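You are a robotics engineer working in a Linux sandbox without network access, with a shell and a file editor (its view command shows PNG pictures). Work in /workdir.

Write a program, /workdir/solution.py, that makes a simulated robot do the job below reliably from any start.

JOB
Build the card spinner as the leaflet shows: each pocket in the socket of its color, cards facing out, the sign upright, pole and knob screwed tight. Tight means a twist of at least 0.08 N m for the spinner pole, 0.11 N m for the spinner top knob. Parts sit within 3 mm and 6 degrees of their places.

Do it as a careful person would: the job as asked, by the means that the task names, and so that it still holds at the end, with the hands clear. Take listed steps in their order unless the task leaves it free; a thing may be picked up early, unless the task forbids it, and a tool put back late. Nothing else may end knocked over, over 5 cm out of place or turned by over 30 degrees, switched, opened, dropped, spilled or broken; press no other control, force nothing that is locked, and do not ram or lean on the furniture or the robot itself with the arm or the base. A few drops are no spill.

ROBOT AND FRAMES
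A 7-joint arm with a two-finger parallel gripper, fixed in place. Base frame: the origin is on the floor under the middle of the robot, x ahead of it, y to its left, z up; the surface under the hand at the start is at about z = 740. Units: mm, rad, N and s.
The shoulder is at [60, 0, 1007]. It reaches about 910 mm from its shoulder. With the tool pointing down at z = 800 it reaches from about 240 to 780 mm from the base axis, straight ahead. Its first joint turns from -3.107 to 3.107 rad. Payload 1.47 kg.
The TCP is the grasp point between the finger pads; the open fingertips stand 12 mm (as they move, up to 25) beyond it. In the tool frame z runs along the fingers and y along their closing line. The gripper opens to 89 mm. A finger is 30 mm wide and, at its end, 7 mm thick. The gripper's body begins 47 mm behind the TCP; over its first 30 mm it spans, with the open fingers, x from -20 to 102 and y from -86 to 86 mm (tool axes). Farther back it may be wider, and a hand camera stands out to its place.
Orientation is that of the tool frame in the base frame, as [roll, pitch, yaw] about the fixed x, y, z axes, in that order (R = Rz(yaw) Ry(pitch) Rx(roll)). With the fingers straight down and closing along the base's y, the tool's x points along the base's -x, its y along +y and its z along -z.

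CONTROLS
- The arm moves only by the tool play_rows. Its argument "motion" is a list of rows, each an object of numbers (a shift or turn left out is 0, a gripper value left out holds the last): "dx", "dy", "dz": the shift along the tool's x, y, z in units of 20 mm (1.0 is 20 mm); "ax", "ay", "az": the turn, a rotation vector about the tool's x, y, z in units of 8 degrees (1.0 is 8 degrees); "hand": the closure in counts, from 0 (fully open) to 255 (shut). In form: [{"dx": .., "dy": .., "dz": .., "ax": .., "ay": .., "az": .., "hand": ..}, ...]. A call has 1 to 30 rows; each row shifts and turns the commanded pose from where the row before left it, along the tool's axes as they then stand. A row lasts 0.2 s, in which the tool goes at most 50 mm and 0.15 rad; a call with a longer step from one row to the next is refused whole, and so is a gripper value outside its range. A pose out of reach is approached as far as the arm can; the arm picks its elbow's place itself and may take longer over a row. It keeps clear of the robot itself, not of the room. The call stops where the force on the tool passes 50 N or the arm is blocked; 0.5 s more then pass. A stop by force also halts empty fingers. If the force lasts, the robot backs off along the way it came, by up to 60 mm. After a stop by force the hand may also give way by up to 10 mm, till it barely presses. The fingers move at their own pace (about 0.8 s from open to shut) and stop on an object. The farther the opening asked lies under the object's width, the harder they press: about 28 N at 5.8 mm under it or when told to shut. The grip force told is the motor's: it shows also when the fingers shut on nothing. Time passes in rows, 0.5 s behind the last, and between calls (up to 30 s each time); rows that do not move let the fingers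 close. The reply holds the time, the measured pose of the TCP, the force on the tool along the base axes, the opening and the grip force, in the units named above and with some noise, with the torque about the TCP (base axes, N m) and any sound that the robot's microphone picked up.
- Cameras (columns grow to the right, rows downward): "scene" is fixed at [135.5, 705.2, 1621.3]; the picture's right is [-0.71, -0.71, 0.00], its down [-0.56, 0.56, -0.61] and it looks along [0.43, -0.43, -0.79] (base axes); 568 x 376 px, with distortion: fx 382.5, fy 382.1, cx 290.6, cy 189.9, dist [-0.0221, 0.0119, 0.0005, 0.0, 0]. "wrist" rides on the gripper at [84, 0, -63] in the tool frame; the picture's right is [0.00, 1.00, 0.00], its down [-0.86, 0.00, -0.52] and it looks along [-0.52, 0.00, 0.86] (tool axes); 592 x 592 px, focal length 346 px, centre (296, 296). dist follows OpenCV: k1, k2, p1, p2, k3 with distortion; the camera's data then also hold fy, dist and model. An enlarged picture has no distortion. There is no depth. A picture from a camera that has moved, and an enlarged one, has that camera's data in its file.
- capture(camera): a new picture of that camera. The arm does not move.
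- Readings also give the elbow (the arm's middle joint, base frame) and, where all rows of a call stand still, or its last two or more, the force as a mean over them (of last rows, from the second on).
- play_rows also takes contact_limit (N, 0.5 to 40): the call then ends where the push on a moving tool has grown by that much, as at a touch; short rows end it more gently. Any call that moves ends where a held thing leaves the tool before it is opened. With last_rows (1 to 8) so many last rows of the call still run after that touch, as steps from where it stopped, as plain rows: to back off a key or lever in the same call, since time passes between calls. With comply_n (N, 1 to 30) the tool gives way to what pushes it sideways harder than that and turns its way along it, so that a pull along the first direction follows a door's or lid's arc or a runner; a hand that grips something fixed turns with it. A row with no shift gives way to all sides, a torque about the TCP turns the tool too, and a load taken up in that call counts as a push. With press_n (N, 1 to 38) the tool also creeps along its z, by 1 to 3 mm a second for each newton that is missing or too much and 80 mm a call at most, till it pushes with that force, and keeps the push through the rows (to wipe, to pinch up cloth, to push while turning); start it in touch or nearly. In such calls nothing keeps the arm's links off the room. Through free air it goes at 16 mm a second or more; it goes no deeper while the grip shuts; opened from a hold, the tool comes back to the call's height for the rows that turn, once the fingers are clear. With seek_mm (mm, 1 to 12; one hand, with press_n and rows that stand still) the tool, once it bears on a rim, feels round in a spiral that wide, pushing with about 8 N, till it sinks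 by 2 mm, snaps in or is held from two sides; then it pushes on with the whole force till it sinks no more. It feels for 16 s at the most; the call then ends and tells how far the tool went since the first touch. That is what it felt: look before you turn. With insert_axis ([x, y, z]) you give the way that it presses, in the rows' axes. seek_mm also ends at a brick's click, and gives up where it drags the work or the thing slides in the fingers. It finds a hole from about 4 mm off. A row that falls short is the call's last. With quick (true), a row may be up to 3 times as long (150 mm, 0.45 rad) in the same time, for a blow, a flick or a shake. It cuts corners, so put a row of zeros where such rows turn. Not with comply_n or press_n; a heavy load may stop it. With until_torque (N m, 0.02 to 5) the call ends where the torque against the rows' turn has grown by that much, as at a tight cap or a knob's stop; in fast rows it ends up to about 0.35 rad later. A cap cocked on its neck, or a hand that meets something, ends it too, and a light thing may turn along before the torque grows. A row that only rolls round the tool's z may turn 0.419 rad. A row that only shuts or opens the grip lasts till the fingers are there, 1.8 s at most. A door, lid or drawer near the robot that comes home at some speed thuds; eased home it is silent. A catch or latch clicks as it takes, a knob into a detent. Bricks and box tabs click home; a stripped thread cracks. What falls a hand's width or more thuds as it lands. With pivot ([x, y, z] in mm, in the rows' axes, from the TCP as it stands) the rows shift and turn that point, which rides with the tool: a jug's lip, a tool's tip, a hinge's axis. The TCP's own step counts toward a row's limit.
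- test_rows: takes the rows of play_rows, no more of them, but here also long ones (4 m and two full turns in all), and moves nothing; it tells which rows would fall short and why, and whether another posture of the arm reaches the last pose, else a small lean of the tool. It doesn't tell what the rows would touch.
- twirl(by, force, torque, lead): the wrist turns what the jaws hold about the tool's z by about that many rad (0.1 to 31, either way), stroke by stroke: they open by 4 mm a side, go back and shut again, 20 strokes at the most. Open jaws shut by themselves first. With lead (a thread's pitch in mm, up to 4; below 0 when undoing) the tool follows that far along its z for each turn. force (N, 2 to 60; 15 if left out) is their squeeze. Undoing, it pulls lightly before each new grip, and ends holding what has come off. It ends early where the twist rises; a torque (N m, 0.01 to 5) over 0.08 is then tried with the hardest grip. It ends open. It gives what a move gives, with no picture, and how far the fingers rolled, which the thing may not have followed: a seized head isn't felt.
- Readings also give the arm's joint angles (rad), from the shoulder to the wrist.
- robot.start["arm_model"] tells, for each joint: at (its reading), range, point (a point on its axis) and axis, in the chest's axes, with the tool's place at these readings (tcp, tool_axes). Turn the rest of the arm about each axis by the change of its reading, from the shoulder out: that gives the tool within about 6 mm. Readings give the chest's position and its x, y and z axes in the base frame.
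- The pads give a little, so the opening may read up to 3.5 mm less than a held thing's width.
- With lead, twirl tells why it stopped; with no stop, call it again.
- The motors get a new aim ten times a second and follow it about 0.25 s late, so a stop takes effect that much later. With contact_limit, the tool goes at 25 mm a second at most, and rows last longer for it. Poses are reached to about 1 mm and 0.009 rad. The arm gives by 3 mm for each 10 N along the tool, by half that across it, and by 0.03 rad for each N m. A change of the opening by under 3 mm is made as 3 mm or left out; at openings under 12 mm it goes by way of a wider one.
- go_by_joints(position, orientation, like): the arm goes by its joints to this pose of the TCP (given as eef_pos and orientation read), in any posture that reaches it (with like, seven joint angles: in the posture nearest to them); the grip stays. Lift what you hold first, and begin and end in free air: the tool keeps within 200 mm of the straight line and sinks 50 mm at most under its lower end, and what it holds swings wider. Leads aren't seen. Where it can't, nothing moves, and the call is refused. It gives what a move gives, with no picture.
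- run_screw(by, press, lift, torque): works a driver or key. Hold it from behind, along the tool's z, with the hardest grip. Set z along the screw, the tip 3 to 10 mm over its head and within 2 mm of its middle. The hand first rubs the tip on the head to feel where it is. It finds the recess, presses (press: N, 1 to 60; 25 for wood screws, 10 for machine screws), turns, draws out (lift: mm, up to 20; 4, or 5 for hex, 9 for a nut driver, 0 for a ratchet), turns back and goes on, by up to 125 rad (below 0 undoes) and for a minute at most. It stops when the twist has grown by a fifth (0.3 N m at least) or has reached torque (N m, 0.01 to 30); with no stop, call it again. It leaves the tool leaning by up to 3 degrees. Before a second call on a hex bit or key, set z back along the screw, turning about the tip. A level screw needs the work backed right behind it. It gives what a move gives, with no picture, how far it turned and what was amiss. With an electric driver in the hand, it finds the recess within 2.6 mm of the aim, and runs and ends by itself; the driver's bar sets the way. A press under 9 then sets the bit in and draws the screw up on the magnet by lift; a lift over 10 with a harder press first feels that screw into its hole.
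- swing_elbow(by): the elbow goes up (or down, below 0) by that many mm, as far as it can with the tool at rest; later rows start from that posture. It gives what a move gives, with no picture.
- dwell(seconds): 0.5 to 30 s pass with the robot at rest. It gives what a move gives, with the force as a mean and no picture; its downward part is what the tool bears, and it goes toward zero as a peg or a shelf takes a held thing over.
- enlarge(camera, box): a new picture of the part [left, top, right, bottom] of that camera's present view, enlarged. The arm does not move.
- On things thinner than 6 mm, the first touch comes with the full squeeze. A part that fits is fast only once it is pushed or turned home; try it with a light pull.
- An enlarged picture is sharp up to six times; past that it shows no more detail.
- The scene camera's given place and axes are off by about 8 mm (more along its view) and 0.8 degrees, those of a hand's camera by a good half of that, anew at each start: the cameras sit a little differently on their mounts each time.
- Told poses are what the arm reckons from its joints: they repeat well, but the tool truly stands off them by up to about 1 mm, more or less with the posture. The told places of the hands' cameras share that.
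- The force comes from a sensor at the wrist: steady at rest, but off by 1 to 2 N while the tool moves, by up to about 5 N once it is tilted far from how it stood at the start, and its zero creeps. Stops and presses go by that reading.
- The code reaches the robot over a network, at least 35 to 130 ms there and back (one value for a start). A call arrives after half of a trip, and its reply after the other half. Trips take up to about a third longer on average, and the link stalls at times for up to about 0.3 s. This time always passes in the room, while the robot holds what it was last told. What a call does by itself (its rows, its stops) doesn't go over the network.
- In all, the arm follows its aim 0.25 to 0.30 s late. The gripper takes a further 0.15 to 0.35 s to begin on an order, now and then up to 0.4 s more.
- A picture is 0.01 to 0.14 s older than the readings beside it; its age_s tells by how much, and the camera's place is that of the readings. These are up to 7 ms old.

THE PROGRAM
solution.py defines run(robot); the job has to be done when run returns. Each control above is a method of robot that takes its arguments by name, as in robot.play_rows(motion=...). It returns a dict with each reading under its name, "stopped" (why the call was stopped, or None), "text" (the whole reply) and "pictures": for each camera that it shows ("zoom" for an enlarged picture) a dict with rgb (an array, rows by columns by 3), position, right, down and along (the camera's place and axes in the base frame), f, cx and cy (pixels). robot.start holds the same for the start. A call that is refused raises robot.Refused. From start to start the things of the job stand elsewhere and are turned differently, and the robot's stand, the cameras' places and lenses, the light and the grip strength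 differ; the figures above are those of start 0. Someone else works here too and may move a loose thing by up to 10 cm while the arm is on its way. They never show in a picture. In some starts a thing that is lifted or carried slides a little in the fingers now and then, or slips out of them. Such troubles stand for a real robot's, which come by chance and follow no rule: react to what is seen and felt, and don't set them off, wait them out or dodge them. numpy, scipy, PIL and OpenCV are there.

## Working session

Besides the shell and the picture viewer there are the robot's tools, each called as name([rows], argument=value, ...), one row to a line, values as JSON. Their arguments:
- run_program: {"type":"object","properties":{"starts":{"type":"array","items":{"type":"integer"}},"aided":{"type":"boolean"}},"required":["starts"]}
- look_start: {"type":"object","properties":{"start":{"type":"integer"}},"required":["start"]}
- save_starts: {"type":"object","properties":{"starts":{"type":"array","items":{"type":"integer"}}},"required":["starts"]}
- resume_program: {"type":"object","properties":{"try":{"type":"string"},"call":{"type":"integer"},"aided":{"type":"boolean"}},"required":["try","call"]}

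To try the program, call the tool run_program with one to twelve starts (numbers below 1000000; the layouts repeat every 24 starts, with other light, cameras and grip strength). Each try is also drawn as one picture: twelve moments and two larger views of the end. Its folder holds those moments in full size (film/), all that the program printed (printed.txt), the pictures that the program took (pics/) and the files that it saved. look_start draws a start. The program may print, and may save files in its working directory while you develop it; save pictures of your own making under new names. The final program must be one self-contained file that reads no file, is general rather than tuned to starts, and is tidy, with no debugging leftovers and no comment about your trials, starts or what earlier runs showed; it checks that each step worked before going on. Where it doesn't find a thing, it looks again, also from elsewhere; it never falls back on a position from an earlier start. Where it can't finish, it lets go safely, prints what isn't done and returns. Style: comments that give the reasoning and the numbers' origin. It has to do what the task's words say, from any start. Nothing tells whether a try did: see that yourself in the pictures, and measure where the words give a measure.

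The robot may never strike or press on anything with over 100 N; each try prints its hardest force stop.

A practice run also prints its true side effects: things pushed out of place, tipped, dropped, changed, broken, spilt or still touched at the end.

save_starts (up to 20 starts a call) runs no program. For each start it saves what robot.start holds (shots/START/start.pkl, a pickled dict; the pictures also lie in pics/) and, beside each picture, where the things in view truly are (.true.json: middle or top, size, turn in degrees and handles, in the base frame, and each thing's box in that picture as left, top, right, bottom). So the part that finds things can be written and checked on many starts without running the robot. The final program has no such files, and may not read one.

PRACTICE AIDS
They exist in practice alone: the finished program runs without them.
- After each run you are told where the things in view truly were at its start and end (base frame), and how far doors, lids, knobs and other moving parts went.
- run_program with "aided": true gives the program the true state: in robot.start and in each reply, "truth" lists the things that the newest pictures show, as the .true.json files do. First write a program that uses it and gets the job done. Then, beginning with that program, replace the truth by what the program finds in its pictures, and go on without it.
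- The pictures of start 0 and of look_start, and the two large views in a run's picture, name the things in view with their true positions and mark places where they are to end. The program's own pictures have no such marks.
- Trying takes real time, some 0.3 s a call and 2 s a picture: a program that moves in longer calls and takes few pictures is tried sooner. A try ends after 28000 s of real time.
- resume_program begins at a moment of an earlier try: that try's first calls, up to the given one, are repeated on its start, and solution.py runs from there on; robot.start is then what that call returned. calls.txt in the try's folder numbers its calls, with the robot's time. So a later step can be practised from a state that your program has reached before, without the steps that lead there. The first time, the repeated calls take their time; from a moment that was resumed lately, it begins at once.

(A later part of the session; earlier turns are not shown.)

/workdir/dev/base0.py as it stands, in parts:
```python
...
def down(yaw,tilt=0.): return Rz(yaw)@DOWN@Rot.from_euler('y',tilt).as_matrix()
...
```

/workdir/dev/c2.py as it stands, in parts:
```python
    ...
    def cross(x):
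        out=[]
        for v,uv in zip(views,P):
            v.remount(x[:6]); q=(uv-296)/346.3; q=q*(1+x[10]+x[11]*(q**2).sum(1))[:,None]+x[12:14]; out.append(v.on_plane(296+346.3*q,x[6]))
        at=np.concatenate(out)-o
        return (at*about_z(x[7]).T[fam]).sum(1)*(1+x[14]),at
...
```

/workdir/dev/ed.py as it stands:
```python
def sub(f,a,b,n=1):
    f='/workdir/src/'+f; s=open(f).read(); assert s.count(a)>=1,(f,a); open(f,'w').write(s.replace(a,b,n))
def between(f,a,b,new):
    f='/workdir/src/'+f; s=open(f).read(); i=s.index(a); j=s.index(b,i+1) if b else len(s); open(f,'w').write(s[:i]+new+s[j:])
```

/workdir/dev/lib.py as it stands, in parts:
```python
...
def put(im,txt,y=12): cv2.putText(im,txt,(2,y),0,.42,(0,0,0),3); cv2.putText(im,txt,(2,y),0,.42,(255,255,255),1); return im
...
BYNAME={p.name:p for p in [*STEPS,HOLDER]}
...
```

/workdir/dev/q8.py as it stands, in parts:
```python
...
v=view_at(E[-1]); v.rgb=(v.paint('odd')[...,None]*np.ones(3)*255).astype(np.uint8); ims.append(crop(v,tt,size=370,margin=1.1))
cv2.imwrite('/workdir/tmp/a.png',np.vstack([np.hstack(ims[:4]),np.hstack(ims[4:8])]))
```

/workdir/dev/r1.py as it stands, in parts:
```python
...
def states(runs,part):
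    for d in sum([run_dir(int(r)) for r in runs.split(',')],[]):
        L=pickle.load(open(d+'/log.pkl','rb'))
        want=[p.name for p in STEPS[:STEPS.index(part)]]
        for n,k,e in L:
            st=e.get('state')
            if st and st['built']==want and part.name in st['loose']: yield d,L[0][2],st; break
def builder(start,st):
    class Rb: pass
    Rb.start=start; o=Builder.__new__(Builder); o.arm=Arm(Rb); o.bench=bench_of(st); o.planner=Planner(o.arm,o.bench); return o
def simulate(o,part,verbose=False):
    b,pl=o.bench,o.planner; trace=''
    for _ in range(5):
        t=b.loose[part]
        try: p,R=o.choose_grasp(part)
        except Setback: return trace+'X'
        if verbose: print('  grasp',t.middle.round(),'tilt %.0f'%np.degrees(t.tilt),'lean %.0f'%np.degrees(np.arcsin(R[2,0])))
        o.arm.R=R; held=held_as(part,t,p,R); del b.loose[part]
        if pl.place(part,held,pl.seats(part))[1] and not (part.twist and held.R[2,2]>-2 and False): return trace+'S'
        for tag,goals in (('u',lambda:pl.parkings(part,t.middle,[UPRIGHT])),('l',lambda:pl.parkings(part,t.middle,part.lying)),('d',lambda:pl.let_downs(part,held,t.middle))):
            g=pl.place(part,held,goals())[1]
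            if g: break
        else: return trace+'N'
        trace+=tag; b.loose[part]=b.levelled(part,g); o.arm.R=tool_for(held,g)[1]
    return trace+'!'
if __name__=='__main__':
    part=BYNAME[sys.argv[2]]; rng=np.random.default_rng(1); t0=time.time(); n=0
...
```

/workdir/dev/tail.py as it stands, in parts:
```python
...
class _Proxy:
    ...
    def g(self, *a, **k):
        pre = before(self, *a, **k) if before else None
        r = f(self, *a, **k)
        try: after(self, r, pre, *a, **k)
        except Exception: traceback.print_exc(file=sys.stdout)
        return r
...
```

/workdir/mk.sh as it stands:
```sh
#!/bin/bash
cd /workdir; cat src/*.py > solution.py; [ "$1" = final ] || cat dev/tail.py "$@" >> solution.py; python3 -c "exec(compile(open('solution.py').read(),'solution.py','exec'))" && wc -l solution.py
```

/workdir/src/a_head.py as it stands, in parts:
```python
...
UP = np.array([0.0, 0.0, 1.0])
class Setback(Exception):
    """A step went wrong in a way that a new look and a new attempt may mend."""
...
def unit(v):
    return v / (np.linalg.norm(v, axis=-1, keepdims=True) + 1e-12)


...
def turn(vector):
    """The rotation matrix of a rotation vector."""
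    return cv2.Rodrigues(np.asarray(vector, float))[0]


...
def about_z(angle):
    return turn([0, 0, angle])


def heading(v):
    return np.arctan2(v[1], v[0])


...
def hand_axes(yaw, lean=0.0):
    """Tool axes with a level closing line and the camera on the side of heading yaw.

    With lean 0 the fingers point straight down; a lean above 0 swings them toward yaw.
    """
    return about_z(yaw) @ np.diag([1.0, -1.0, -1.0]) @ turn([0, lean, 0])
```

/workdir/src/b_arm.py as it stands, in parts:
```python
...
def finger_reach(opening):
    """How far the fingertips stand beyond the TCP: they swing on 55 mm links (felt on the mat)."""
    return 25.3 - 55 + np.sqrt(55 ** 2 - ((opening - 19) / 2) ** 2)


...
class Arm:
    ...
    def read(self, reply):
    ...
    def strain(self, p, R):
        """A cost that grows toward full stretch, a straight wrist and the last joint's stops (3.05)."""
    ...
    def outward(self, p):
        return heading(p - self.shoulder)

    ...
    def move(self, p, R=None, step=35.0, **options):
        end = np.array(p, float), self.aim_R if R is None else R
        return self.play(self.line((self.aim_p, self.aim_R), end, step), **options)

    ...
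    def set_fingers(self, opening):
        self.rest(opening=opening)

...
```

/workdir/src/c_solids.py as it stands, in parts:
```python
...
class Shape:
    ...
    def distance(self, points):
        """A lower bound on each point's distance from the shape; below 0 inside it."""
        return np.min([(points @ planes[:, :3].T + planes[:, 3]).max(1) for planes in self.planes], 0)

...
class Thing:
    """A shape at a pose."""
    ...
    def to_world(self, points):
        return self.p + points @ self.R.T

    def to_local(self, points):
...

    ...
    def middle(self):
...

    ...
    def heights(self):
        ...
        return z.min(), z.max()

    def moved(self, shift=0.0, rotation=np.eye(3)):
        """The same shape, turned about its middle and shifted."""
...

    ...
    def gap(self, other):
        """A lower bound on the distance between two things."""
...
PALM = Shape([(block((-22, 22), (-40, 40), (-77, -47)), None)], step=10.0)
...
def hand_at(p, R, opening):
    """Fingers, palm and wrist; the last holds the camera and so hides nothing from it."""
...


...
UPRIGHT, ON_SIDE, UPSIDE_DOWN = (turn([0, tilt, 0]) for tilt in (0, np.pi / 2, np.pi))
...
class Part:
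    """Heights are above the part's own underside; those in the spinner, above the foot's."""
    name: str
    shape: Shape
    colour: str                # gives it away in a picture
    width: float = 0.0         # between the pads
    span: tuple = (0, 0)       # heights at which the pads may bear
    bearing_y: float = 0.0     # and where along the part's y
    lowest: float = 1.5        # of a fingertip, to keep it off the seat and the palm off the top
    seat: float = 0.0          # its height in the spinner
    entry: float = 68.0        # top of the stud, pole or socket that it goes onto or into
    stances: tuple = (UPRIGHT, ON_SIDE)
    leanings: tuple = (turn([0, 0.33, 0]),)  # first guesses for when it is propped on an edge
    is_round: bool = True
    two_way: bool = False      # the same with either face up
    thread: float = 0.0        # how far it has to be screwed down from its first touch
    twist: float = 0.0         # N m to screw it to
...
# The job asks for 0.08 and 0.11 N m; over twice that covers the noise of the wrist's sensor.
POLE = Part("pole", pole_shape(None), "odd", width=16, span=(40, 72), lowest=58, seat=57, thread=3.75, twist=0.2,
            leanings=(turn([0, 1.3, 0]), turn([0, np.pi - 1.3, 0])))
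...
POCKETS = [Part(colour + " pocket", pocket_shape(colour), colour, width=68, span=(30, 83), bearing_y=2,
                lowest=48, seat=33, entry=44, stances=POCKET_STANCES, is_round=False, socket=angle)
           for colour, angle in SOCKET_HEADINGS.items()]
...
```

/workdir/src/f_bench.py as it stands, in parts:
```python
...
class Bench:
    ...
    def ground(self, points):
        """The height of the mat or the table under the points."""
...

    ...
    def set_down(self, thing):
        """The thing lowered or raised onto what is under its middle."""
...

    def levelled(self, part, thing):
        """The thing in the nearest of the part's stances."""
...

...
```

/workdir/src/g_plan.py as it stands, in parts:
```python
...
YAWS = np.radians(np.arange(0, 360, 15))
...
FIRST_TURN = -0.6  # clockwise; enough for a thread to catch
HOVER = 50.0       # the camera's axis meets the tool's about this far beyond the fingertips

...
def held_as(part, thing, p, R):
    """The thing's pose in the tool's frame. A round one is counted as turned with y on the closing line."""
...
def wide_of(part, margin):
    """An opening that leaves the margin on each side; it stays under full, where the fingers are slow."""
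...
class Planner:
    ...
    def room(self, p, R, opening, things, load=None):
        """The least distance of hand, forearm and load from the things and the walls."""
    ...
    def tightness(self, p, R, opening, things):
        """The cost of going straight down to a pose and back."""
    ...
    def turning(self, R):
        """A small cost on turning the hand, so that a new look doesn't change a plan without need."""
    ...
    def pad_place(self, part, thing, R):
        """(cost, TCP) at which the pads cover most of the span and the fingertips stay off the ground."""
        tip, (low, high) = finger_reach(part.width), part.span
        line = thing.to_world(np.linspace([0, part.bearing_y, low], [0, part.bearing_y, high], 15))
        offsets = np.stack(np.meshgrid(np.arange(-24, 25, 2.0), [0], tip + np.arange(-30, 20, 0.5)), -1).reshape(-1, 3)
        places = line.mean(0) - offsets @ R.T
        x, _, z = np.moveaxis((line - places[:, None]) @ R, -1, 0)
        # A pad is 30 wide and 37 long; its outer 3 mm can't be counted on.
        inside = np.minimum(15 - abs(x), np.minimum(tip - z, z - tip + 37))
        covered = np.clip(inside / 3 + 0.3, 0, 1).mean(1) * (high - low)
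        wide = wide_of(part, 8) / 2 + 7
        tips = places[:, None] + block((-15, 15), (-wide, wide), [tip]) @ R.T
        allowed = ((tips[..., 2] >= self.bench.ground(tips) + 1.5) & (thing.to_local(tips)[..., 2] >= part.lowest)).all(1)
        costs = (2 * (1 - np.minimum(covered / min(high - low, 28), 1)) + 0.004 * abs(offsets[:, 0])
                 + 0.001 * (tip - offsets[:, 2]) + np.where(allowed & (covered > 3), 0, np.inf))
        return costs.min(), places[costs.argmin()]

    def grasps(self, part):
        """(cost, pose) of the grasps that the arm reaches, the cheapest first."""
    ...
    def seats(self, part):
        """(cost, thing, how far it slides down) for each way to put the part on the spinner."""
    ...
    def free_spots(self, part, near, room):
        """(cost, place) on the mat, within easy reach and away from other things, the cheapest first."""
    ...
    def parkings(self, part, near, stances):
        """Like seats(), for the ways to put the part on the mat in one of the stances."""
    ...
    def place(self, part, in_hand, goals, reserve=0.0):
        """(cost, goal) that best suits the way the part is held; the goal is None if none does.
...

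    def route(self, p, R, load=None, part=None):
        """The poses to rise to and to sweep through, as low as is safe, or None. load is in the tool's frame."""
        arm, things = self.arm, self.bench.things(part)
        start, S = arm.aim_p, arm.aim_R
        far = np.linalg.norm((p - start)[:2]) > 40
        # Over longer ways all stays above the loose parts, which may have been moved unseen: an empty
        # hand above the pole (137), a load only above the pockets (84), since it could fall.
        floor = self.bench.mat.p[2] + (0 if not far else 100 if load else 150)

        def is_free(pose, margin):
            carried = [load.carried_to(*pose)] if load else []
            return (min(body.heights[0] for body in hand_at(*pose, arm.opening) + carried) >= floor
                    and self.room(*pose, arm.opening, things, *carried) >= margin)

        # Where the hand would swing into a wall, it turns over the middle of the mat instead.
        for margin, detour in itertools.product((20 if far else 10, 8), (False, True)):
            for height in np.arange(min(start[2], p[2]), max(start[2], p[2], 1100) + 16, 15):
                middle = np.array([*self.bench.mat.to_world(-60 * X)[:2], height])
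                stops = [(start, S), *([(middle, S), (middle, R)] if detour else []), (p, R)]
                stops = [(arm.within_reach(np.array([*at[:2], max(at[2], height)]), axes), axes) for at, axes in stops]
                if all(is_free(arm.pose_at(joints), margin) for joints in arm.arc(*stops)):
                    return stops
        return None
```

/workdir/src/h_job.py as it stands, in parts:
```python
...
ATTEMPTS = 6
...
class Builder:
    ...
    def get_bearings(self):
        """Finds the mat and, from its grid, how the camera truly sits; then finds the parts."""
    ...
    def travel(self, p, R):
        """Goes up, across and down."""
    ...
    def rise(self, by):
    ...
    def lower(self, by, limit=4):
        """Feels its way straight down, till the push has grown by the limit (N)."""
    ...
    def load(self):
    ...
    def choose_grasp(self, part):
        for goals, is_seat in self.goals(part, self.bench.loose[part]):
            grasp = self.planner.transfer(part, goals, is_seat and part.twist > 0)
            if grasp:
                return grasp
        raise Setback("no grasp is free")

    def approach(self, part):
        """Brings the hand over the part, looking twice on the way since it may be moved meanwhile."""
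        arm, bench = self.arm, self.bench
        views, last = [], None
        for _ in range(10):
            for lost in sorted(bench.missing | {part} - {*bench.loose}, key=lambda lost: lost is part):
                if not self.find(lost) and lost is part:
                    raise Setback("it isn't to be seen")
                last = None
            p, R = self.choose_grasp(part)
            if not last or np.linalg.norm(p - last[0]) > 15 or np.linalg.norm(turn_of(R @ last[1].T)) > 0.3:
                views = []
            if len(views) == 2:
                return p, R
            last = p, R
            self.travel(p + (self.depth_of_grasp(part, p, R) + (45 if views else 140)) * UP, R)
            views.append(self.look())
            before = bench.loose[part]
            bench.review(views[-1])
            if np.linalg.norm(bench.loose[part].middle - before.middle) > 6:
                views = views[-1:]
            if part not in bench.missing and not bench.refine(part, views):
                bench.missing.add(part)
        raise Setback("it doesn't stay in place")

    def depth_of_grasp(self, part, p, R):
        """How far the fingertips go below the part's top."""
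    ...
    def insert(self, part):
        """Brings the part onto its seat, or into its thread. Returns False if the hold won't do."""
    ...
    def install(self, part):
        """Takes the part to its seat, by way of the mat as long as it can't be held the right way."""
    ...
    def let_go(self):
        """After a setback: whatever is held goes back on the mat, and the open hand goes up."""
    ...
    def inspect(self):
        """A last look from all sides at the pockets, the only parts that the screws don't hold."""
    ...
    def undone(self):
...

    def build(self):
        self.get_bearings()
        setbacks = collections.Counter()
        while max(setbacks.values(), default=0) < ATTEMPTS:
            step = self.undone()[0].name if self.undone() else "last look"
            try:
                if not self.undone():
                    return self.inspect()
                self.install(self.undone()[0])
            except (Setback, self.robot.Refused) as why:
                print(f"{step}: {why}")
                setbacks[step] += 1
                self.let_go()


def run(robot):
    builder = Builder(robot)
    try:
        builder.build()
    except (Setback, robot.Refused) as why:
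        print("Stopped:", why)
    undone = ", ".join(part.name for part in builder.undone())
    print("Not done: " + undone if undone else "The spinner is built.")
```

```bash
cd /workdir && python3 - <<'EOF'
import sys; sys.path.insert(0,'dev')
from ed import *
sub('g_plan.py','    def route(self','''    def push(self, part):
        """(TCP, tool axes, shift) for the shut fingers to push the part into the open, or None."""
        bench, found = self.bench, []
        thing, things = bench.loose[part], bench.things(part)
        corners, (bottom, top) = thing.to_world(thing.shape.corners), thing.heights
        # A pocket on its narrow side is pushed high up on a face, so that it lies down.
        topple = part.socket is not None and abs(thing.R[2, 0]) > 0.7
        yaws = heading(thing.R[:, 1]) + np.array([0, np.pi]) if topple else YAWS
        for yaw, quarter in itertools.product(yaws, range(4)):
            way, R = about_z(yaw)[:, 0], hand_axes(yaw + quarter * np.pi / 2)
            p = thing.middle + way * (((corners - thing.middle) @ way).min() - (12 if quarter % 2 else 20))
            p[2] = finger_reach(0) + (top - 15 if topple else max(bottom, bench.mat.p[2]) + 3)
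            gaps = [min(thing.moved(k * PUSH * way).gap(t) for t in things) for k in (0, 0.3, 0.6, 1)]
            inside = (abs(bench.mat.to_local(thing.middle + PUSH * way)[:2]) < [190, 380]).all()
            if inside and min(gaps) > min(gaps[0], 3) - 1:
                cost = self.arm.strain(p, R) + self.turning(R) - 0.05 * min(gaps[-1], 60)
                cost += max(self.tightness(p + k * PUSH * way, R, 0, things) for k in (0, 0.5, 1))
                found.append((cost, (p, R, PUSH * way)))
        return min([(np.inf, None), *found], key=lambda f: f[0])[1]

    def route(self''')
sub('g_plan.py','HOVER = 50.0 ','PUSH = 50.0        # frees a part from its neighbour by more than a finger and its knuckle\nHOVER = 50.0 ')
sub('h_job.py','''                return grasp
        raise Setback("no grasp is free")
''','''                return grasp
        return None

    def shove(self, part):
        """Pushes a part that can't be gripped where it lies."""
        push = self.planner.push(part)
        if not push:
            raise Setback("there is no room to grip it or to push it")
        p, R, shift = push
        above = self.depth_of_grasp(part, p, R) + 25
        self.arm.set_fingers(0)
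        self.travel(p + above * UP, R)
        self.bench.missing.add(part)
        self.lower(above)
        if self.arm.p[2] - p[2] < 2.5:
            self.arm.move(p + shift, step=4, contact_limit=6)
        self.rise(above)
        self.arm.set_fingers(wide_of(part, 8))
''')
sub('h_job.py','''            p, R = self.choose_grasp(part)
''','''            grasp = self.choose_grasp(part)
            if not grasp:
                self.shove(part)
                continue
            p, R = grasp
''')
between('h_job.py','    def build(self)','def run(robot)','''    def build(self):
        self.get_bearings()
        setbacks = collections.Counter()
        while max(setbacks.values(), default=0) < ATTEMPTS:
            due = self.undone()[:1]
            # The pockets' order is free, and taking the others first makes room round an awkward one.
            if due and due[0] in POCKETS:
                due = sorted((part for part in self.undone() if part in POCKETS), key=lambda part: setbacks[part.name])
            step = due[0].name if due else "last look"
            try:
                if not due:
                    return self.inspect()
                self.install(due[0])
            except (Setback, self.robot.Refused) as why:
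                print(f"{step}: {why}")
                setbacks[step] += 1
                self.let_go()


''')
s=open('dev/r1.py').read()
s=s.replace('''        try: p,R=o.choose_grasp(part)
        except Setback: return trace+'X'
''','''        g=o.choose_grasp(part)
        for _ in range(3):
            if g: break
            push=pl.push(part)
            if not push: return trace+'X'
            trace+='p'; t=t.moved(push[2]*.9)
            if part.socket is not None and abs(t.R[2,0])>.7: t=b.levelled(part,t.moved(rotation=turn(unit(np.cross(UP,push[2]))*1.57)))
            b.loose[part]=t; g=o.choose_grasp(part)
        if not g: return trace+'X'
        p,R=g
''')
open('dev/r1.py','w').write(s)
EOF
(python3 dev/r1.py 15,17 "yellow pocket" 2 6 v > tmp/r1a.txt &  python3 dev/r1.py 15,17 "blue pocket" 3 6 > tmp/r1b.txt; wait); grep -v grasp tmp/r1a.txt; cat tmp/r1b.txt; grep -B28 start132 tmp/r1a.txt | head -9
```

```text
start101 luS uS uS luS pluS uS
start103 uS luS luS luS uS luS
start107 luS luS plllll! pluS luS puS
start117 luS uS luS uS uS luS
start119 luS luS luS luS luS luS
_start97 uS uS uS luS luS uS
_start99 X luS luS luS uS X
start128 luS luS luS luS luS luS
start130 lllll! pluS luS lllll! uS uS
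start132 lllll! luS X pppX ppluS luS
start141 pluS uS uS X luS luS
3.2 s each
start101 plS ppuS pS puS pluS pS
start103 pluS pluS puS pluS pluS pluS
start107 pS plS puS pluS plS plS
start117 puS pluS X pluS X puS
start119 puS X puS pS pS ppplS
_start97 X pluS pluS pluS X X
_start99 puS pluS puS pluS pluS puS
start130 pluS pluS pluS pluS X pluS
start141 pluS pplS pluS pS pluS X
2.6 s each
  grasp [560.  90. 791.] tilt 0 lean -5
  grasp [605.  74. 757.] tilt 97 lean -2
  grasp [560.  90. 757.] tilt 97 lean -27
  grasp [560.  90. 791.] tilt 0 lean -5
  grasp [571. 121. 757.] tilt 97 lean -3
  grasp [560.  90. 757.] tilt 97 lean -2
  grasp [560.  90. 757.] tilt 97 lean -2
  grasp [560.  90. 757.] tilt 97 lean -2
  grasp [560.  90. 757.] tilt 97 lean -2
```

```bash
cd /workdir && python3 - <<'EOF'
s=open('dev/r1.py').read()
s=s.replace("    return trace+'!'\n","    pickle.dump(({p.name:(t.p,t.R) for p,t in b.loose.items()},o.arm.R),open('/workdir/tmp/stuck.pkl','wb'))\n    return trace+'!'\n")
open('dev/r1.py','w').write(s)
EOF
python3 dev/r1.py 15,17 "yellow pocket" 2 6 >/dev/null; cat > dev/r2.py <<'EOF'
from r1 import *
part=BYNAME['yellow pocket']
for d,start,st in states('17',part):
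    if not d.endswith('132'): continue
    o=builder(start,st); b=o.bench; pl=o.planner; lo,o.arm.R=pickle.load(open('/workdir/tmp/stuck.pkl','rb'))
    b.loose={BYNAME[n]:Thing(BYNAME[n].shape,*q) for n,q in lo.items()}; g=b.loose[part]
    print(g.middle,np.degrees(heading(g.R[:,2])),b.mat.p)
    ups=pl.parkings(part,g.middle,[UPRIGHT]); info=[]
    for cost,p,R in pl.grasps(part):
        lean=np.degrees(np.arcsin(R[2,0]))
        if lean<-22 or lean>49:
            h=held_as(part,g,p,R); print(int(lean),round(cost,1),round(pl.tightness(p,R,84,b.things(part)),1),round(pl.place(part,h,ups,.17)[0],1),round(pl.place(part,h,ups)[0],1),'fits %.1f'%min(body.gap(g) for body in hand_at(p,R,84)),'room',pl.room(p,R,84,b.things(part)).round(1),pl.room(p+60*UP,R,84,[]).round(1))
EOF
python3 dev/r2.py
```

```text
[463.75 359.86 758.44] -48.28933332735711 [613.29 179.48 749.92]
-23 1.5 0.0 inf inf fits 8.0 room 17.7 77.7
-28 1.7 1.0 inf inf fits 8.0 room 8.2 68.2
-26 2.2 inf 2.5 2.5 fits 8.0 room 2.0 70.8
63 2.8 0.0 inf inf fits 6.1 room 20.7 80.7
58 2.8 0.0 inf inf fits 6.4 room 26.7 86.7
53 2.9 0.0 inf inf fits 8.0 room 32.1 92.1
51 3.1 inf 1.4 1.4 fits 8.0 room -35.3 93.2
56 3.2 inf 1.3 1.3 fits 8.0 room -47.5 88.2
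61 3.2 inf 1.3 1.3 fits 8.0 room -57.3 82.8
```

```bash
cd /workdir && python3 - <<'EOF'
import sys; sys.path.insert(0,'dev')
from ed import *
between('g_plan.py','    def parkings(self','    def let_downs','''    def parkings(self, part, near, stances):
        """Like seats(), for the ways to put the part on the mat in one of the stances."""
        found, things = [], self.bench.things(part)
        spots = self.free_spots(part, near, part.shape.radius + 110)
        for stance in stances:
            model = self.bench.set_down(Thing(part.shape, self.bench.mat.p, stance))
            # To be stood up later, a lying part has to be taken with the hand leaning back over its top end.
            R = hand_axes(heading(model.R[:, 2]), -0.45)
            offset = self.pad_place(part, model, R)[1] - model.middle
            for (cost, spot), yaw in itertools.product(spots, YAWS[::2]):
                turned = about_z(self.arm.outward(spot) + yaw)
                goal = model.moved((spot - model.middle) * [1, 1, 0], turned)
                if goal.tilt > 0.5:
                    regrasp = goal.middle + turned @ offset, turned @ R
                    cost += self.arm.strain(*regrasp)
                    if cost < np.inf and self.room(*regrasp, wide_of(part, 8), things) < 5:
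                        continue
                if cost < np.inf:
                    found.append((cost, goal, 0))
        return found

''')
EOF
(python3 dev/r1.py 15,17 "yellow pocket" 2 6 > tmp/r1a.txt &  (python3 dev/r1.py 15,17 "pole" 1 4; python3 dev/r1.py 15 "sign drum" 1 4;  python3 dev/r1.py 15 "sign drum" 2 3) > tmp/r1b.txt; wait); grep -v grasp tmp/r1a.txt; cat tmp/r1b.txt
```

```text
start101 luS uS uS luS pluS uS
start103 uS luS luS luS uS luS
start107 luS luS pluS pluS luS puS
start117 luS uS luS uS uS luS
start119 luS luS luS luS luS luS
_start97 uS uS uS lllll! luS uS
_start99 X luS luS luS uS X
start128 luS luS luS luS luS luS
start130 lllll! plllll! lllll! lllll! uS uS
start132 lllll! luS X pppX ppluS luS
start141 pluS uS uS X luS luS
3.5 s each
start101 lllll! plllll! pppX X
start103 pplllll! lllll! S X
start104 S lS lS lllll!
start107 plllll! S X pX
start117 pppX lllll! lllll! S
start119 pppX lllll! pX lS
_start97 X lS lS ppplS
_start99 lllll! lllll! lllll! lllll!
start128 pppX lllll! plS pX
start130 lllll! lllll! pppX lllll!
start132 S ppX lllll! lS
start141 X lllll! lllll! lllll!
4.5 s each
start101 lS S lS S
start103 S S S S
start107 S lS lS lS
start117 S lS plS S
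start119 S S S S
_start97 S S S S
_start99 S S S S
1.4 s each
start101 lS lS lS
start103 lS lS lS
start107 lS lS lS
start117 lS lS lS
start119 lS lS lS
_start97 lS lS lS
_start99 lS lS lS
6.0 s each
```

```bash
cd /workdir && cat > dev/r2.py <<'EOF'
from r1 import *
part=BYNAME[sys.argv[3]]; rng=np.random.default_rng(5)
for d,start,st in states(sys.argv[1],part):
    if not d.endswith(sys.argv[2]): continue
    for k in range(12):
        o=builder(start,st); b=o.bench; home=b.loose[part].middle; pl=o.planner
        for _ in range(200):
            t=Thing(part.shape,[0,0,0],about_z(rng.uniform(0,6.3))@part.stances[int(sys.argv[4])]); t=b.set_down(t.moved((home+rng.normal(size=3)*60-t.middle)))
            if min(t.gap(x) for x in b.things(part))>2 and (abs(b.mat.to_local(t.middle)[:2])<[215,420]).all(): break
        b.loose[part]=t; r=simulate(o,part); g=b.loose.get(part)
        print(r,t.middle.round(),int(np.degrees(heading(t.R[:,2]))),'gap %.0f'%min(t.gap(x) for x in b.things(part)), g and (g.middle.round(),int(np.degrees(heading(g.R[:,2]))),int(np.degrees(g.tilt))))
        if r[-1] in sys.argv[5]:
            ups=pl.parkings(part,g.middle,[UPRIGHT]); print('mat',b.mat.p,'spinner',b.spinner.p)
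            for cost,p,R in pl.grasps(part):
                lean=np.degrees(np.arcsin(R[2,0])); h=held_as(part,g,p,R)
                if lean<-15 or lean>44 or r[-1]=='X': print('   ',int(lean),'turn',int(np.degrees(np.arccos(-h.R[2,2]))),round(cost,1),'tight',round(pl.tightness(p,R,wide_of(part,8),b.things(part)),1),'up',round(pl.place(part,h,ups,.17)[0],1),round(pl.place(part,h,ups)[0],1),'seat',round(pl.place(part,h,pl.seats(part))[0],1),'fits %.1f'%min(body.gap(g) for body in hand_at(p,R,wide_of(part,8))),'room',pl.room(p,R,wide_of(part,8),b.things(part)).round(1),pl.room(p+60*UP,R,84,[]).round(1))
            break
EOF
python3 dev/r2.py 15 99 pole 1 '!'; python3 dev/r2.py 17 130 "yellow pocket" 2 '!';  python3 dev/r2.py 15 97 pole 1 'X'
```

```text
lllll! [ 438. -120.  757.] -69 gap 23 (array([498.,  41., 757.]), -54, 89)
mat [627.86 220.57 749.45] spinner [660.7  231.43 749.45]
    -15 turn 105 2.0 tight 0.5 up inf inf seat inf fits 7.9 room 11.8 98.9
    -20 turn 109 2.2 tight 0.5 up inf inf seat inf fits 8.0 room 11.7 89.2
    -25 turn 114 2.3 tight 0.5 up inf inf seat inf fits 7.9 room 11.8 79.3
    45 turn 135 3.2 tight 0.0 up inf inf seat inf fits 7.9 room 17.7 103.8
    50 turn 140 3.4 tight 0.5 up inf inf seat inf fits 8.0 room 11.4 98.7
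    55 turn 145 3.5 tight 1.4 up inf inf seat inf fits 8.0 room 5.6 93.3
    60 turn 150 3.7 tight inf up inf inf seat inf fits 7.9 room -0.9 87.8
    65 turn 155 3.9 tight inf up inf inf seat inf fits 8.0 room -9.9 79.9
    64 turn 25 3.9 tight inf up 2.5 2.5 seat 0.6 fits 8.0 room -14.1 73.9
lllll! [536.  65. 757.] -159 gap 21 (array([560.,  90., 757.]), -109, 96)
mat [630.09 230.38 748.91] spinner [623.34 254.86 748.91]
    -18 turn 115 1.1 tight inf up inf inf seat inf fits 8.0 room -1.6 87.1
    -23 turn 119 1.4 tight inf up inf inf seat inf fits 8.0 room -6.0 77.7
    -16 turn 80 1.4 tight inf up inf 4.0 seat inf fits 8.0 room 2.3 89.5
    -28 turn 125 1.6 tight inf up inf inf seat inf fits 8.0 room -12.6 68.2
    -21 turn 75 2.0 tight inf up inf 4.0 seat inf fits 8.0 room -3.6 80.0
    -26 turn 70 2.4 tight inf up 3.8 3.8 seat inf fits 8.0 room -4.5 70.8
    63 turn 160 2.6 tight inf up inf inf seat inf fits 6.1 room -46.6 80.7
    58 turn 155 2.7 tight inf up inf inf seat inf fits 6.4 room -48.9 86.7
    48 turn 145 2.7 tight inf up inf inf seat inf fits 8.0 room -51.4 96.8
    53 turn 150 2.8 tight inf up inf inf seat inf fits 8.0 room -48.4 92.1
    46 turn 50 3.3 tight inf up inf 3.3 seat inf fits 8.0 room -3.4 97.9
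    51 turn 44 3.4 tight inf up 2.9 2.9 seat inf fits 8.0 room -2.7 93.2
    56 turn 40 3.6 tight inf up 2.7 2.7 seat inf fits 8.0 room 0.0 88.2
    61 turn 34 3.7 tight inf up 2.6 2.6 seat inf fits 8.0 room 1.1 80.3
lS [438. -82. 757.] -69 gap 23 None
lS [ 447. -105.  757.] 141 gap 12 None
pX [ 507. -145.  748.] -45 gap 4 (array([ 468., -122.,  748.]), -45, 90)
mat [643.83 257.21 748.87] spinner [596.63 271.4  748.87]
```

```bash
cd /workdir && python3 - <<'EOF'
import sys; sys.path.insert(0,'dev')
from ed import *
sub('g_plan.py','''            model = self.bench.set_down(Thing(part.shape, self.bench.mat.p, stance))
''','''            model = Thing(part.shape, self.bench.mat.p, stance)
            model = model.moved((model.p[2] - model.heights[0]) * UP)
''')
EOF
(python3 dev/r1.py 15,17 "yellow pocket" 2 6 > tmp/r1a.txt &  (python3 dev/r1.py 15,17 "pole" 1 4; ) > tmp/r1b.txt; wait); grep -v grasp tmp/r1a.txt; cat tmp/r1b.txt
```

```text
start101 luS uS uS luS pluS uS
start103 uS luS luS luS uS luS
start107 luS luS pluS pluS luS puS
start117 luS uS luS uS uS luS
start119 luS luS luS luS luS luS
_start97 uS uS uS luS luS uS
_start99 X luS luS luS uS X
start128 luS luS luS luS luS luS
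start130 luS pluS luS luS uS uS
start132 luS luS X pppX ppluS luS
start141 pluS uS uS X luS luS
2.9 s each
start101 pppX pppX pppX X
start103 pppX X X X
start104 S X pX pppX
start107 ppX ppX X pX
start117 pppX pX pppX S
start119 pppX pppX pX X
_start97 X pX pppX pppX
_start99 pX X X X
start128 pppX pppX pppX pX
start130 pppX pppX pppX pppX
start132 S ppX ppS pppX
start141 X pS pppX pX
3.0 s each
```

```bash
cd /workdir && python3 - <<'EOF'
import sys; sys.path.insert(0,'dev')
from ed import *
sub('g_plan.py','''        allowed = ((tips[..., 2] >= self.bench.ground(tips) + 1.5) & (thing.to_local(tips)[..., 2] >= part.lowest)).all(1)
''','''        allowed = ((tips[..., 2] >= self.bench.ground(tips) + 1.5) & (thing.to_local(tips)[..., 2] >= part.lowest)).all(1)
        crest = thing.to_world(np.linspace(high * UP, part.shape.corners[:, 2].max() * UP, 5))
        allowed &= PALM.distance(((crest - places[:, None]) @ R).reshape(-1, 3)).reshape(-1, 5).min(1) > 5
''')
sub('g_plan.py','the fingertips stay off the ground."""','the hand stays off the ground and the top."""')
sub('c_solids.py','span=(40, 72), lowest=58,','span=(40, 72), lowest=20,')
sub('c_solids.py','# of a fingertip, to keep it off the seat and the palm off the top','# of a fingertip, to keep it off the seat')
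EOF
(python3 dev/r1.py 15,17 "pole" 1 4 > tmp/r1a.txt &  (python3 dev/r1.py 15 "top knob" 0 4; python3 dev/r1.py 15 "top knob" 4 3;python3 dev/r1.py 15 "brass collar" 1 3 ) > tmp/r1b.txt; wait); grep -v grasp tmp/r1a.txt; cat tmp/r1b.txt
```

```text
start101 S pS lS lS
start103 pppX lS S X
start104 S S lS S
start107 plS S X pS
start117 pppX lS lS S
start119 pppX S pX lS
_start97 lS lS S pppX
_start99 lS lS lS lS
start128 pppX lS lS pX
start130 lS S pppX S
start132 S ppX S lS
start141 X uS uS uS
3.9 s each
start101 S S S S
start103 S S S S
start107 S lS S S
start117 S lS S S
start119 lS S S lS
_start97 lS S lS lS
_start99 S S S X
2.0 s each
start101 lS lS lS
start103 lS lS lS
start107 lS lS lS
start117 lS lS lS
start119 lS lS lS
_start97 lS lS lS
_start99 lS lS lS
8.0 s each
start101 S ppX S
start103 S S S
start104 pppX S pppS
start107 S ppX S
start117 S S S
start119 pppX S pppX
_start97 S S S
_start99 pppX S S
2.3 s each
```

```bash
cd /workdir && cat > dev/r3.py <<'EOF'
from r1 import *
part=BYNAME[sys.argv[2]]; rng=np.random.default_rng(5); ims=[]
for d,start,st in states(sys.argv[1],part):
    for k in range(int(sys.argv[4])):
        o=builder(start,st); b=o.bench; home=b.loose[part].middle; pl=o.planner
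        for _ in range(200):
            t=Thing(part.shape,[0,0,0],about_z(rng.uniform(0,6.3))@part.stances[int(sys.argv[3])]); t=b.set_down(t.moved((home+rng.normal(size=3)*60-t.middle)))
            if min(t.gap(x) for x in b.things(part))>2 and (abs(b.mat.to_local(t.middle)[:2])<[215,420]).all(): break
        b.loose[part]=t; r=simulate(o,part); g=b.loose.get(part)
        if r[-1]!='S' and len(ims)<15:
            G=pl.grasps(part); print(d[-3:],r,b.mat.to_local(t.middle).round(),'->',b.mat.to_local(g.middle).round(),'grasps',len(G),'best room',max([pl.room(p,R,wide_of(part,8),b.things(part)).round(1) for c,p,R in G] or [None]),'walls',max([pl.room(p+60*UP,R,wide_of(part,8),[]).round(1) for c,p,R in G] or [None]))
            im=np.full((300,300,3),255,np.uint8); c=t.middle
            for x,col in [(b.mat,(200,200,200))]+[(x,(90,90,90)) for x in b.things(part)]+[(t,(0,0,255)),(g,(255,0,0))]:
                for P,_ in x.shape.pieces:
                    u=(x.to_world(P)-c)[:,[1,0]]*-1+150; cv2.fillConvexPoly(im,cv2.convexHull(u.astype(np.int32)),col)
            ims.append(put(im,d[-3:]+r))
ims+=[ims[0]*0]*(-len(ims)%5)
cv2.imwrite('/workdir/tmp/a.png',np.vstack([np.hstack(ims[i:i+5]) for i in range(0,len(ims),5)]))
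EOF
python3 dev/r3.py 15,17 pole 1 3
```

```text
101 ppX [-119. -403.   -1.] -> [-182. -343.   -1.] grasps 0 best room None walls None
103 X [-125. -267.    8.] -> [-125. -267.    8.] grasps 20 best room -0.5 walls 131.0
104 X [-175. -346.    8.] -> [-175. -346.    8.] grasps 25 best room 1.7 walls 119.6
104 X [ -59. -361.    8.] -> [ -59. -361.    8.] grasps 39 best room -1.9 walls 119.6
117 X [   2. -197.    8.] -> [   2. -197.    8.] grasps 19 best room -6.0 walls 131.0
119 pppX [-162. -325.    8.] -> [-161. -370.    8.] grasps 39 best room -7.2 walls 118.5
128 X [-132. -419.   -1.] -> [-132. -419.   -1.] grasps 0 best room None walls None
130 X [ -57. -355.    8.] -> [ -57. -355.    8.] grasps 39 best room -1.9 walls 118.5
130 X [-133. -418.   -1.] -> [-133. -418.   -1.] grasps 0 best room None walls None
132 X [ -68. -404.   -1.] -> [ -68. -404.   -1.] grasps 0 best room None walls None
```

View /workdir/tmp/a.png

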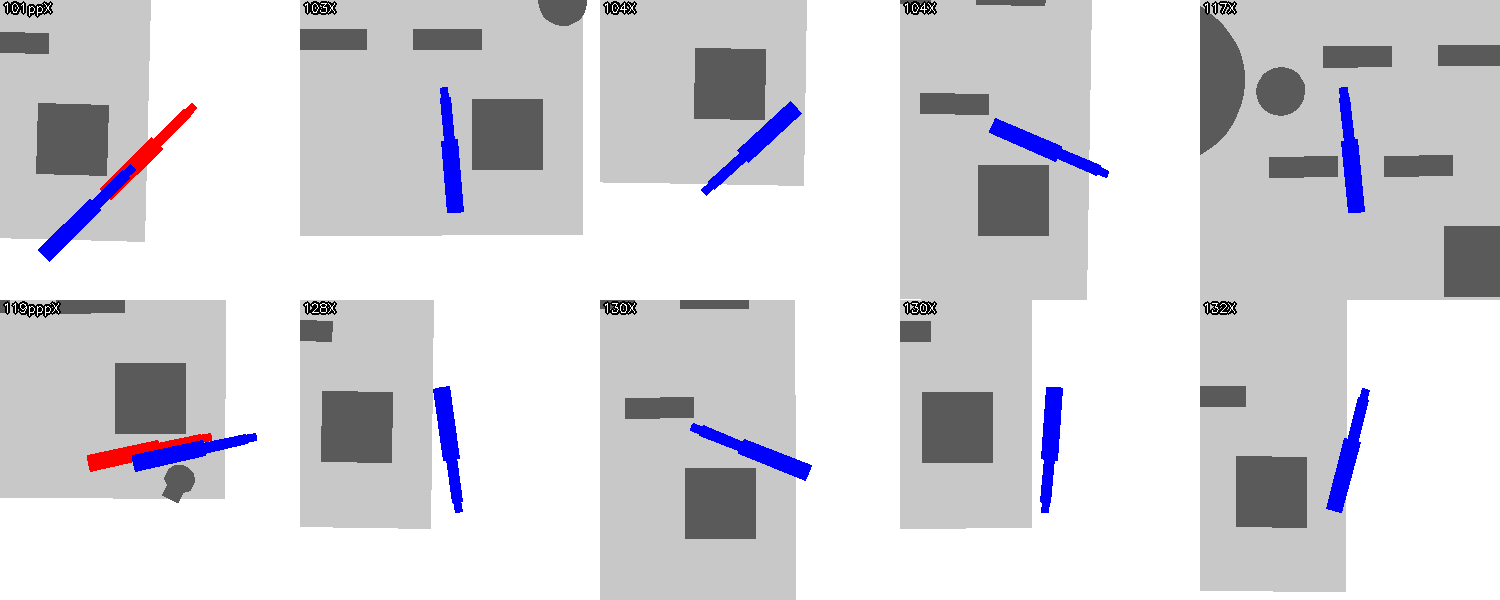

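```bash
cd /workdir && python3 - <<'EOF'
import sys; sys.path.insert(0,'dev')
from ed import *
between('g_plan.py','    def push(self','    def route(self','''    def push(self, part):
        """(TCP, tool axes, shift) for the shut fingers to push the part into the open, or None."""
        bench, tries = self.bench, []
        thing, things = bench.loose[part], bench.things(part)
        points, (bottom, top) = thing.to_world(thing.shape.probes) - thing.middle, thing.heights
        # A pocket on its narrow side is pushed high up on a face, so that it lies down.
        topple = part.socket is not None and abs(thing.R[2, 0]) > 0.7
        height = finger_reach(0) + (top - 15 if topple else max(bottom, bench.mat.p[2]) + 3)
        for yaw in heading(thing.R[:, 1]) + np.array([0, np.pi]) if topple else YAWS:
            way, side, _ = about_z(yaw).T
            gaps = [min(thing.moved(k * PUSH * way).gap(t) for t in things) for k in (0, 0.3, 0.6, 1)]
            on_mat = (abs(bench.mat.to_local(thing.middle + PUSH * way)[:2]) < [190, 380]).all()
            if not on_mat or min(gaps) < min(gaps[0], 3) - 1:
                continue
            # Pushed near an end, a long part swings round, which frees it too.
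            for aside, quarter in itertools.product(np.array([0, -0.35, 0.35]) * np.ptp(points @ side), range(4)):
                R, (ahead, abreast) = hand_axes(yaw + quarter * np.pi / 2), (7, 15) if quarter % 2 else (15, 7)
                rear = (points @ way)[abs(points @ side - aside) < abreast + 3].min(initial=0)
                p = np.array([*(thing.middle + (rear - ahead - 5) * way + aside * side)[:2], height])
                cost = self.arm.strain(p, R) + self.turning(R) + 0.02 * abs(aside) - 0.05 * min(gaps[-1], 60)
                tries.append((cost, p, R, PUSH * way))
        for cost, p, R, shift in sorted(tries, key=lambda t: t[0]):
            if cost < np.inf and all(self.tightness(p + k * shift, R, 0, things) < np.inf for k in (0, 0.5, 1)):
                return p, R, shift
        return None

''')
EOF
python3 dev/r3.py 15,17 pole 1 3; ./mk.sh dev/drop.py
```

```text
101 ppX [-119. -403.   -1.] -> [-182. -343.   -1.] grasps 0 best room None walls None
104 X [-175. -346.    8.] -> [-175. -346.    8.] grasps 25 best room 1.7 walls 119.6
117 X [   2. -197.    8.] -> [   2. -197.    8.] grasps 19 best room -6.0 walls 131.0
119 pppX [-162. -325.    8.] -> [-161. -370.    8.] grasps 39 best room -7.2 walls 118.5
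128 X [-132. -419.   -1.] -> [-132. -419.   -1.] grasps 0 best room None walls None
130 X [ -57. -355.    8.] -> [ -57. -355.    8.] grasps 39 best room -1.9 walls 118.5
130 pppX [-133. -418.   -1.] -> [-155. -379.   -1.] grasps 0 best room None walls None
132 X [ -68. -404.   -1.] -> [ -68. -404.   -1.] grasps 0 best room None walls None
2039 solution.py
```

run_program(starts=[141,128,132,133], aided=true)

```text
start 141: the program ran to its end; ended at 1907 s after 1165 calls; force stops 0; side effects: none; picture: runs/018_start141/film.png
truly, at the start (base frame, mm): spinner foot middle [749.0, 166.0, 783.0], turned -84.0 degrees; bearing ring middle [449.0, 224.0, 754.0], turned -168.0 degrees; spinner turntable middle [704.0, 382.0, 758.0], turned 115.0 degrees; brass collar middle [420.0, 506.0, 754.0], turned -30.0 degrees; red card pocket middle [709.0, -46.0, 791.0], turned -90.0 degrees; yellow card pocket middle [599.0, 8.0, 791.0], turned -90.0 degrees; green card pocket middle [710.0, -161.0, 791.0], turned -90.0 degrees; blue card pocket middle [600.0, -107.0, 791.0], turned -90.0 degrees; sign plate middle [529.0, 181.0, 753.0], turned 58.0 degrees; sign drum middle [674.0, 31.0, 766.0], turned 178.0 degrees; spinner pole middle [505.0, -167.0, 824.0], turned -90.0 degrees; spinner top knob middle [652.0, -206.0, 763.0], turned -148.0 degrees; pole peg holder middle [505.0, -167.0, 760.0], turned -90.0 degrees
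truly, at the end (base frame, mm): spinner foot middle [706.0, 157.0, 783.0], turned -84.0 degrees; spinner turntable middle [707.0, 157.0, 786.0], turned 59.0 degrees; brass collar middle [707.0, 157.0, 801.0], turned -28.0 degrees; red card pocket middle [753.0, 128.0, 824.0], turned 59.0 degrees; yellow card pocket middle [735.0, 204.0, 824.0], turned 149.0 degrees; green card pocket middle [660.0, 185.0, 824.0], turned -121.0 degrees; blue card pocket middle [679.0, 111.0, 824.0], turned -31.0 degrees; sign plate middle [707.0, 157.0, 882.0], turned 69.0 degrees; sign drum middle [706.0, 157.0, 904.0], turned -38.0 degrees; spinner pole middle [706.0, 157.0, 869.0], turned 118.0 degrees; spinner top knob middle [706.0, 157.0, 939.0], turned 139.0 degrees; grey project mat middle [612.0, 158.0, 744.0], turned -90.0 degrees; card spinner leaflet middle [976.0, 76.0, 873.0], turned -91.0 degrees
pole: it slipped out of the fingers
yellow pocket: it slipped out of the fingers
blue pocket: it slipped out of the fingers
red pocket: it slipped out of the fingers
red pocket: it isn't to be seen
red pocket: it isn't to be seen
sign drum: it slipped out of the fingers
top knob: it slipped out of the fingers
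The spinner is built.
calls 1166 real 2012 cpu 313

start 128: the program ran to its end; ended at 977 s after 651 calls; force stops 0; side effects: cs yellow on the floor; cs blue is still touched; picture: runs/018_start128/film.png
truly, at the start (base frame, mm): spinner foot middle [521.0, 167.0, 783.0], turned -21.0 degrees; bearing ring middle [703.0, 229.0, 754.0], turned 83.0 degrees; spinner turntable middle [701.0, 387.0, 758.0], turned -120.0 degrees; brass collar middle [485.0, 315.0, 754.0], turned 67.0 degrees; red card pocket middle [707.0, -44.0, 791.0], turned -91.0 degrees; yellow card pocket middle [598.0, 13.0, 791.0], turned -91.0 degrees; green card pocket middle [705.0, -159.0, 791.0], turned -91.0 degrees; blue card pocket middle [596.0, -102.0, 791.0], turned -91.0 degrees; sign plate middle [437.0, 418.0, 753.0], turned 28.0 degrees; sign drum middle [758.0, 116.0, 766.0], turned -138.0 degrees; spinner pole middle [500.0, -161.0, 824.0], turned -91.0 degrees; spinner top knob middle [745.0, -73.0, 763.0], turned -84.0 degrees; grey project mat middle [615.0, 162.0, 744.0], turned -91.0 degrees; pole peg holder middle [500.0, -161.0, 760.0], turned -91.0 degrees
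truly, at the end (base frame, mm): spinner foot middle [516.0, 166.0, 783.0], turned -25.0 degrees; spinner turntable middle [516.0, 167.0, 786.0], turned -115.0 degrees; brass collar middle [516.0, 166.0, 801.0], turned 56.0 degrees; red card pocket middle [468.0, 189.0, 824.0], turned -115.0 degrees; yellow card pocket middle [296.0, -10.0, 10.0], turned -130.0 degrees; green card pocket middle [566.0, 144.0, 824.0], turned 65.0 degrees; sign plate middle [437.0, 418.0, 753.0], turned 28.0 degrees; sign drum middle [758.0, 116.0, 766.0], turned -138.0 degrees; spinner pole middle [516.0, 166.0, 869.0], turned -100.0 degrees; spinner top knob middle [745.0, -73.0, 763.0], turned -84.0 degrees; grey project mat middle [615.0, 162.0, 744.0], turned -91.0 degrees
bearing ring: it slipped out of the fingers
pole: it slipped out of the fingers
yellow pocket: it slipped out of the fingers
blue pocket: it slipped out of the fingers
yellow pocket: it isn't to be seen
blue pocket: it isn't to be seen
yellow pocket: it isn't to be seen
blue pocket: it isn't to be seen
Not done: yellow pocket, blue pocket, sign plate, sign drum, top knob
calls 652 real 948 cpu 106

start 132: the program ran to its end; ended at 843 s after 574 calls; force stops 0; side effects: cs yellow on the floor; picture: runs/018_start132/film.png
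truly, at the start (base frame, mm): spinner foot middle [597.0, 160.0, 783.0], turned 88.0 degrees; bearing ring middle [488.0, 272.0, 754.0], turned 5.0 degrees; spinner turntable middle [689.0, 417.0, 758.0], turned 99.0 degrees; brass collar middle [421.0, 438.0, 754.0], turned -113.0 degrees; red card pocket middle [707.0, -25.0, 791.0], turned -90.0 degrees; yellow card pocket middle [597.0, 30.0, 791.0], turned -90.0 degrees; green card pocket middle [707.0, -140.0, 791.0], turned -90.0 degrees; blue card pocket middle [597.0, -85.0, 791.0], turned -90.0 degrees; sign plate middle [472.0, 527.0, 753.0], turned 72.0 degrees; sign drum middle [789.0, 64.0, 766.0], turned -35.0 degrees; spinner pole middle [502.0, -145.0, 824.0], turned -90.0 degrees; spinner top knob middle [528.0, 43.0, 763.0], turned -90.0 degrees; pole peg holder middle [502.0, -145.0, 760.0], turned -90.0 degrees; grey project mat middle [613.0, 180.0, 744.0], turned -90.0 degrees
truly, at the end (base frame, mm): spinner turntable middle [597.0, 160.0, 786.0], turned 62.0 degrees; brass collar middle [597.0, 160.0, 801.0], turned -116.0 degrees; red card pocket middle [645.0, 135.0, 824.0], turned 62.0 degrees; green card pocket middle [549.0, 185.0, 824.0], turned -118.0 degrees; blue card pocket middle [571.0, 112.0, 824.0], turned -28.0 degrees; sign plate middle [472.0, 527.0, 753.0], turned 72.0 degrees; sign drum middle [789.0, 64.0, 766.0], turned -35.0 degrees; spinner pole middle [597.0, 160.0, 869.0], turned -86.0 degrees; spinner top knob middle [528.0, 43.0, 763.0], turned -90.0 degrees; grey project mat middle [613.0, 180.0, 744.0], turned -90.0 degrees
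bearing ring: it slipped out of the fingers
yellow pocket: it slipped out of the fingers
blue pocket: it slipped out of the fingers
yellow pocket: it isn't to be seen
yellow pocket: it isn't to be seen
yellow pocket: it isn't to be seen
yellow pocket: it isn't to be seen
yellow pocket: it isn't to be seen
Not done: yellow pocket, sign plate, sign drum, top knob
calls 575 real 827 cpu 98

start 133: the program ran to its end; ended at 1626 s after 1037 calls; force stops 0; side effects: none; picture: runs/018_start133/film.png
truly, at the start (base frame, mm): spinner foot middle [567.0, 357.0, 783.0], turned -98.0 degrees; bearing ring middle [488.0, 56.0, 754.0], turned 136.0 degrees; spinner turntable middle [624.0, 547.0, 758.0], turned 170.0 degrees; brass collar middle [387.0, 152.0, 754.0], turned 91.0 degrees; red card pocket middle [664.0, 32.0, 791.0], turned -91.0 degrees; yellow card pocket middle [555.0, 89.0, 791.0], turned -91.0 degrees; green card pocket middle [661.0, -83.0, 791.0], turned -91.0 degrees; blue card pocket middle [552.0, -26.0, 791.0], turned -91.0 degrees; sign plate middle [415.0, 601.0, 753.0], turned 16.0 degrees; sign drum middle [418.0, 251.0, 766.0], turned -115.0 degrees; spinner pole middle [456.0, -83.0, 824.0], turned -91.0 degrees; spinner top knob middle [594.0, -154.0, 763.0], turned -99.0 degrees; pole peg holder middle [456.0, -83.0, 760.0], turned -91.0 degrees; grey project mat middle [574.0, 239.0, 744.0], turned -91.0 degrees
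truly, at the end (base frame, mm): spinner turntable middle [567.0, 357.0, 786.0], turned 80.0 degrees; brass collar middle [567.0, 357.0, 801.0], turned 84.0 degrees; red card pocket middle [621.0, 348.0, 824.0], turned 80.0 degrees; yellow card pocket middle [576.0, 411.0, 824.0], turned 170.0 degrees; green card pocket middle [513.0, 367.0, 824.0], turned -100.0 degrees; blue card pocket middle [558.0, 304.0, 824.0], turned -10.0 degrees; sign plate middle [567.0, 357.0, 882.0], turned 22.0 degrees; sign drum middle [567.0, 357.0, 904.0], turned -167.0 degrees; spinner pole middle [567.0, 357.0, 869.0], turned -74.0 degrees; spinner top knob middle [477.0, -364.0, 754.0], turned -102.0 degrees; grey project mat middle [574.0, 239.0, 744.0], turned -91.0 degrees
bearing ring: it slipped out of the fingers
yellow pocket: it slipped out of the fingers
blue pocket: it slipped out of the fingers
sign drum: it slipped out of the fingers
top knob: it slipped out of the fingers
top knob: it isn't to be seen
top knob: it isn't to be seen
top knob: it isn't to be seen
Not done: top knob
calls 1038 real 1577 cpu 340
```

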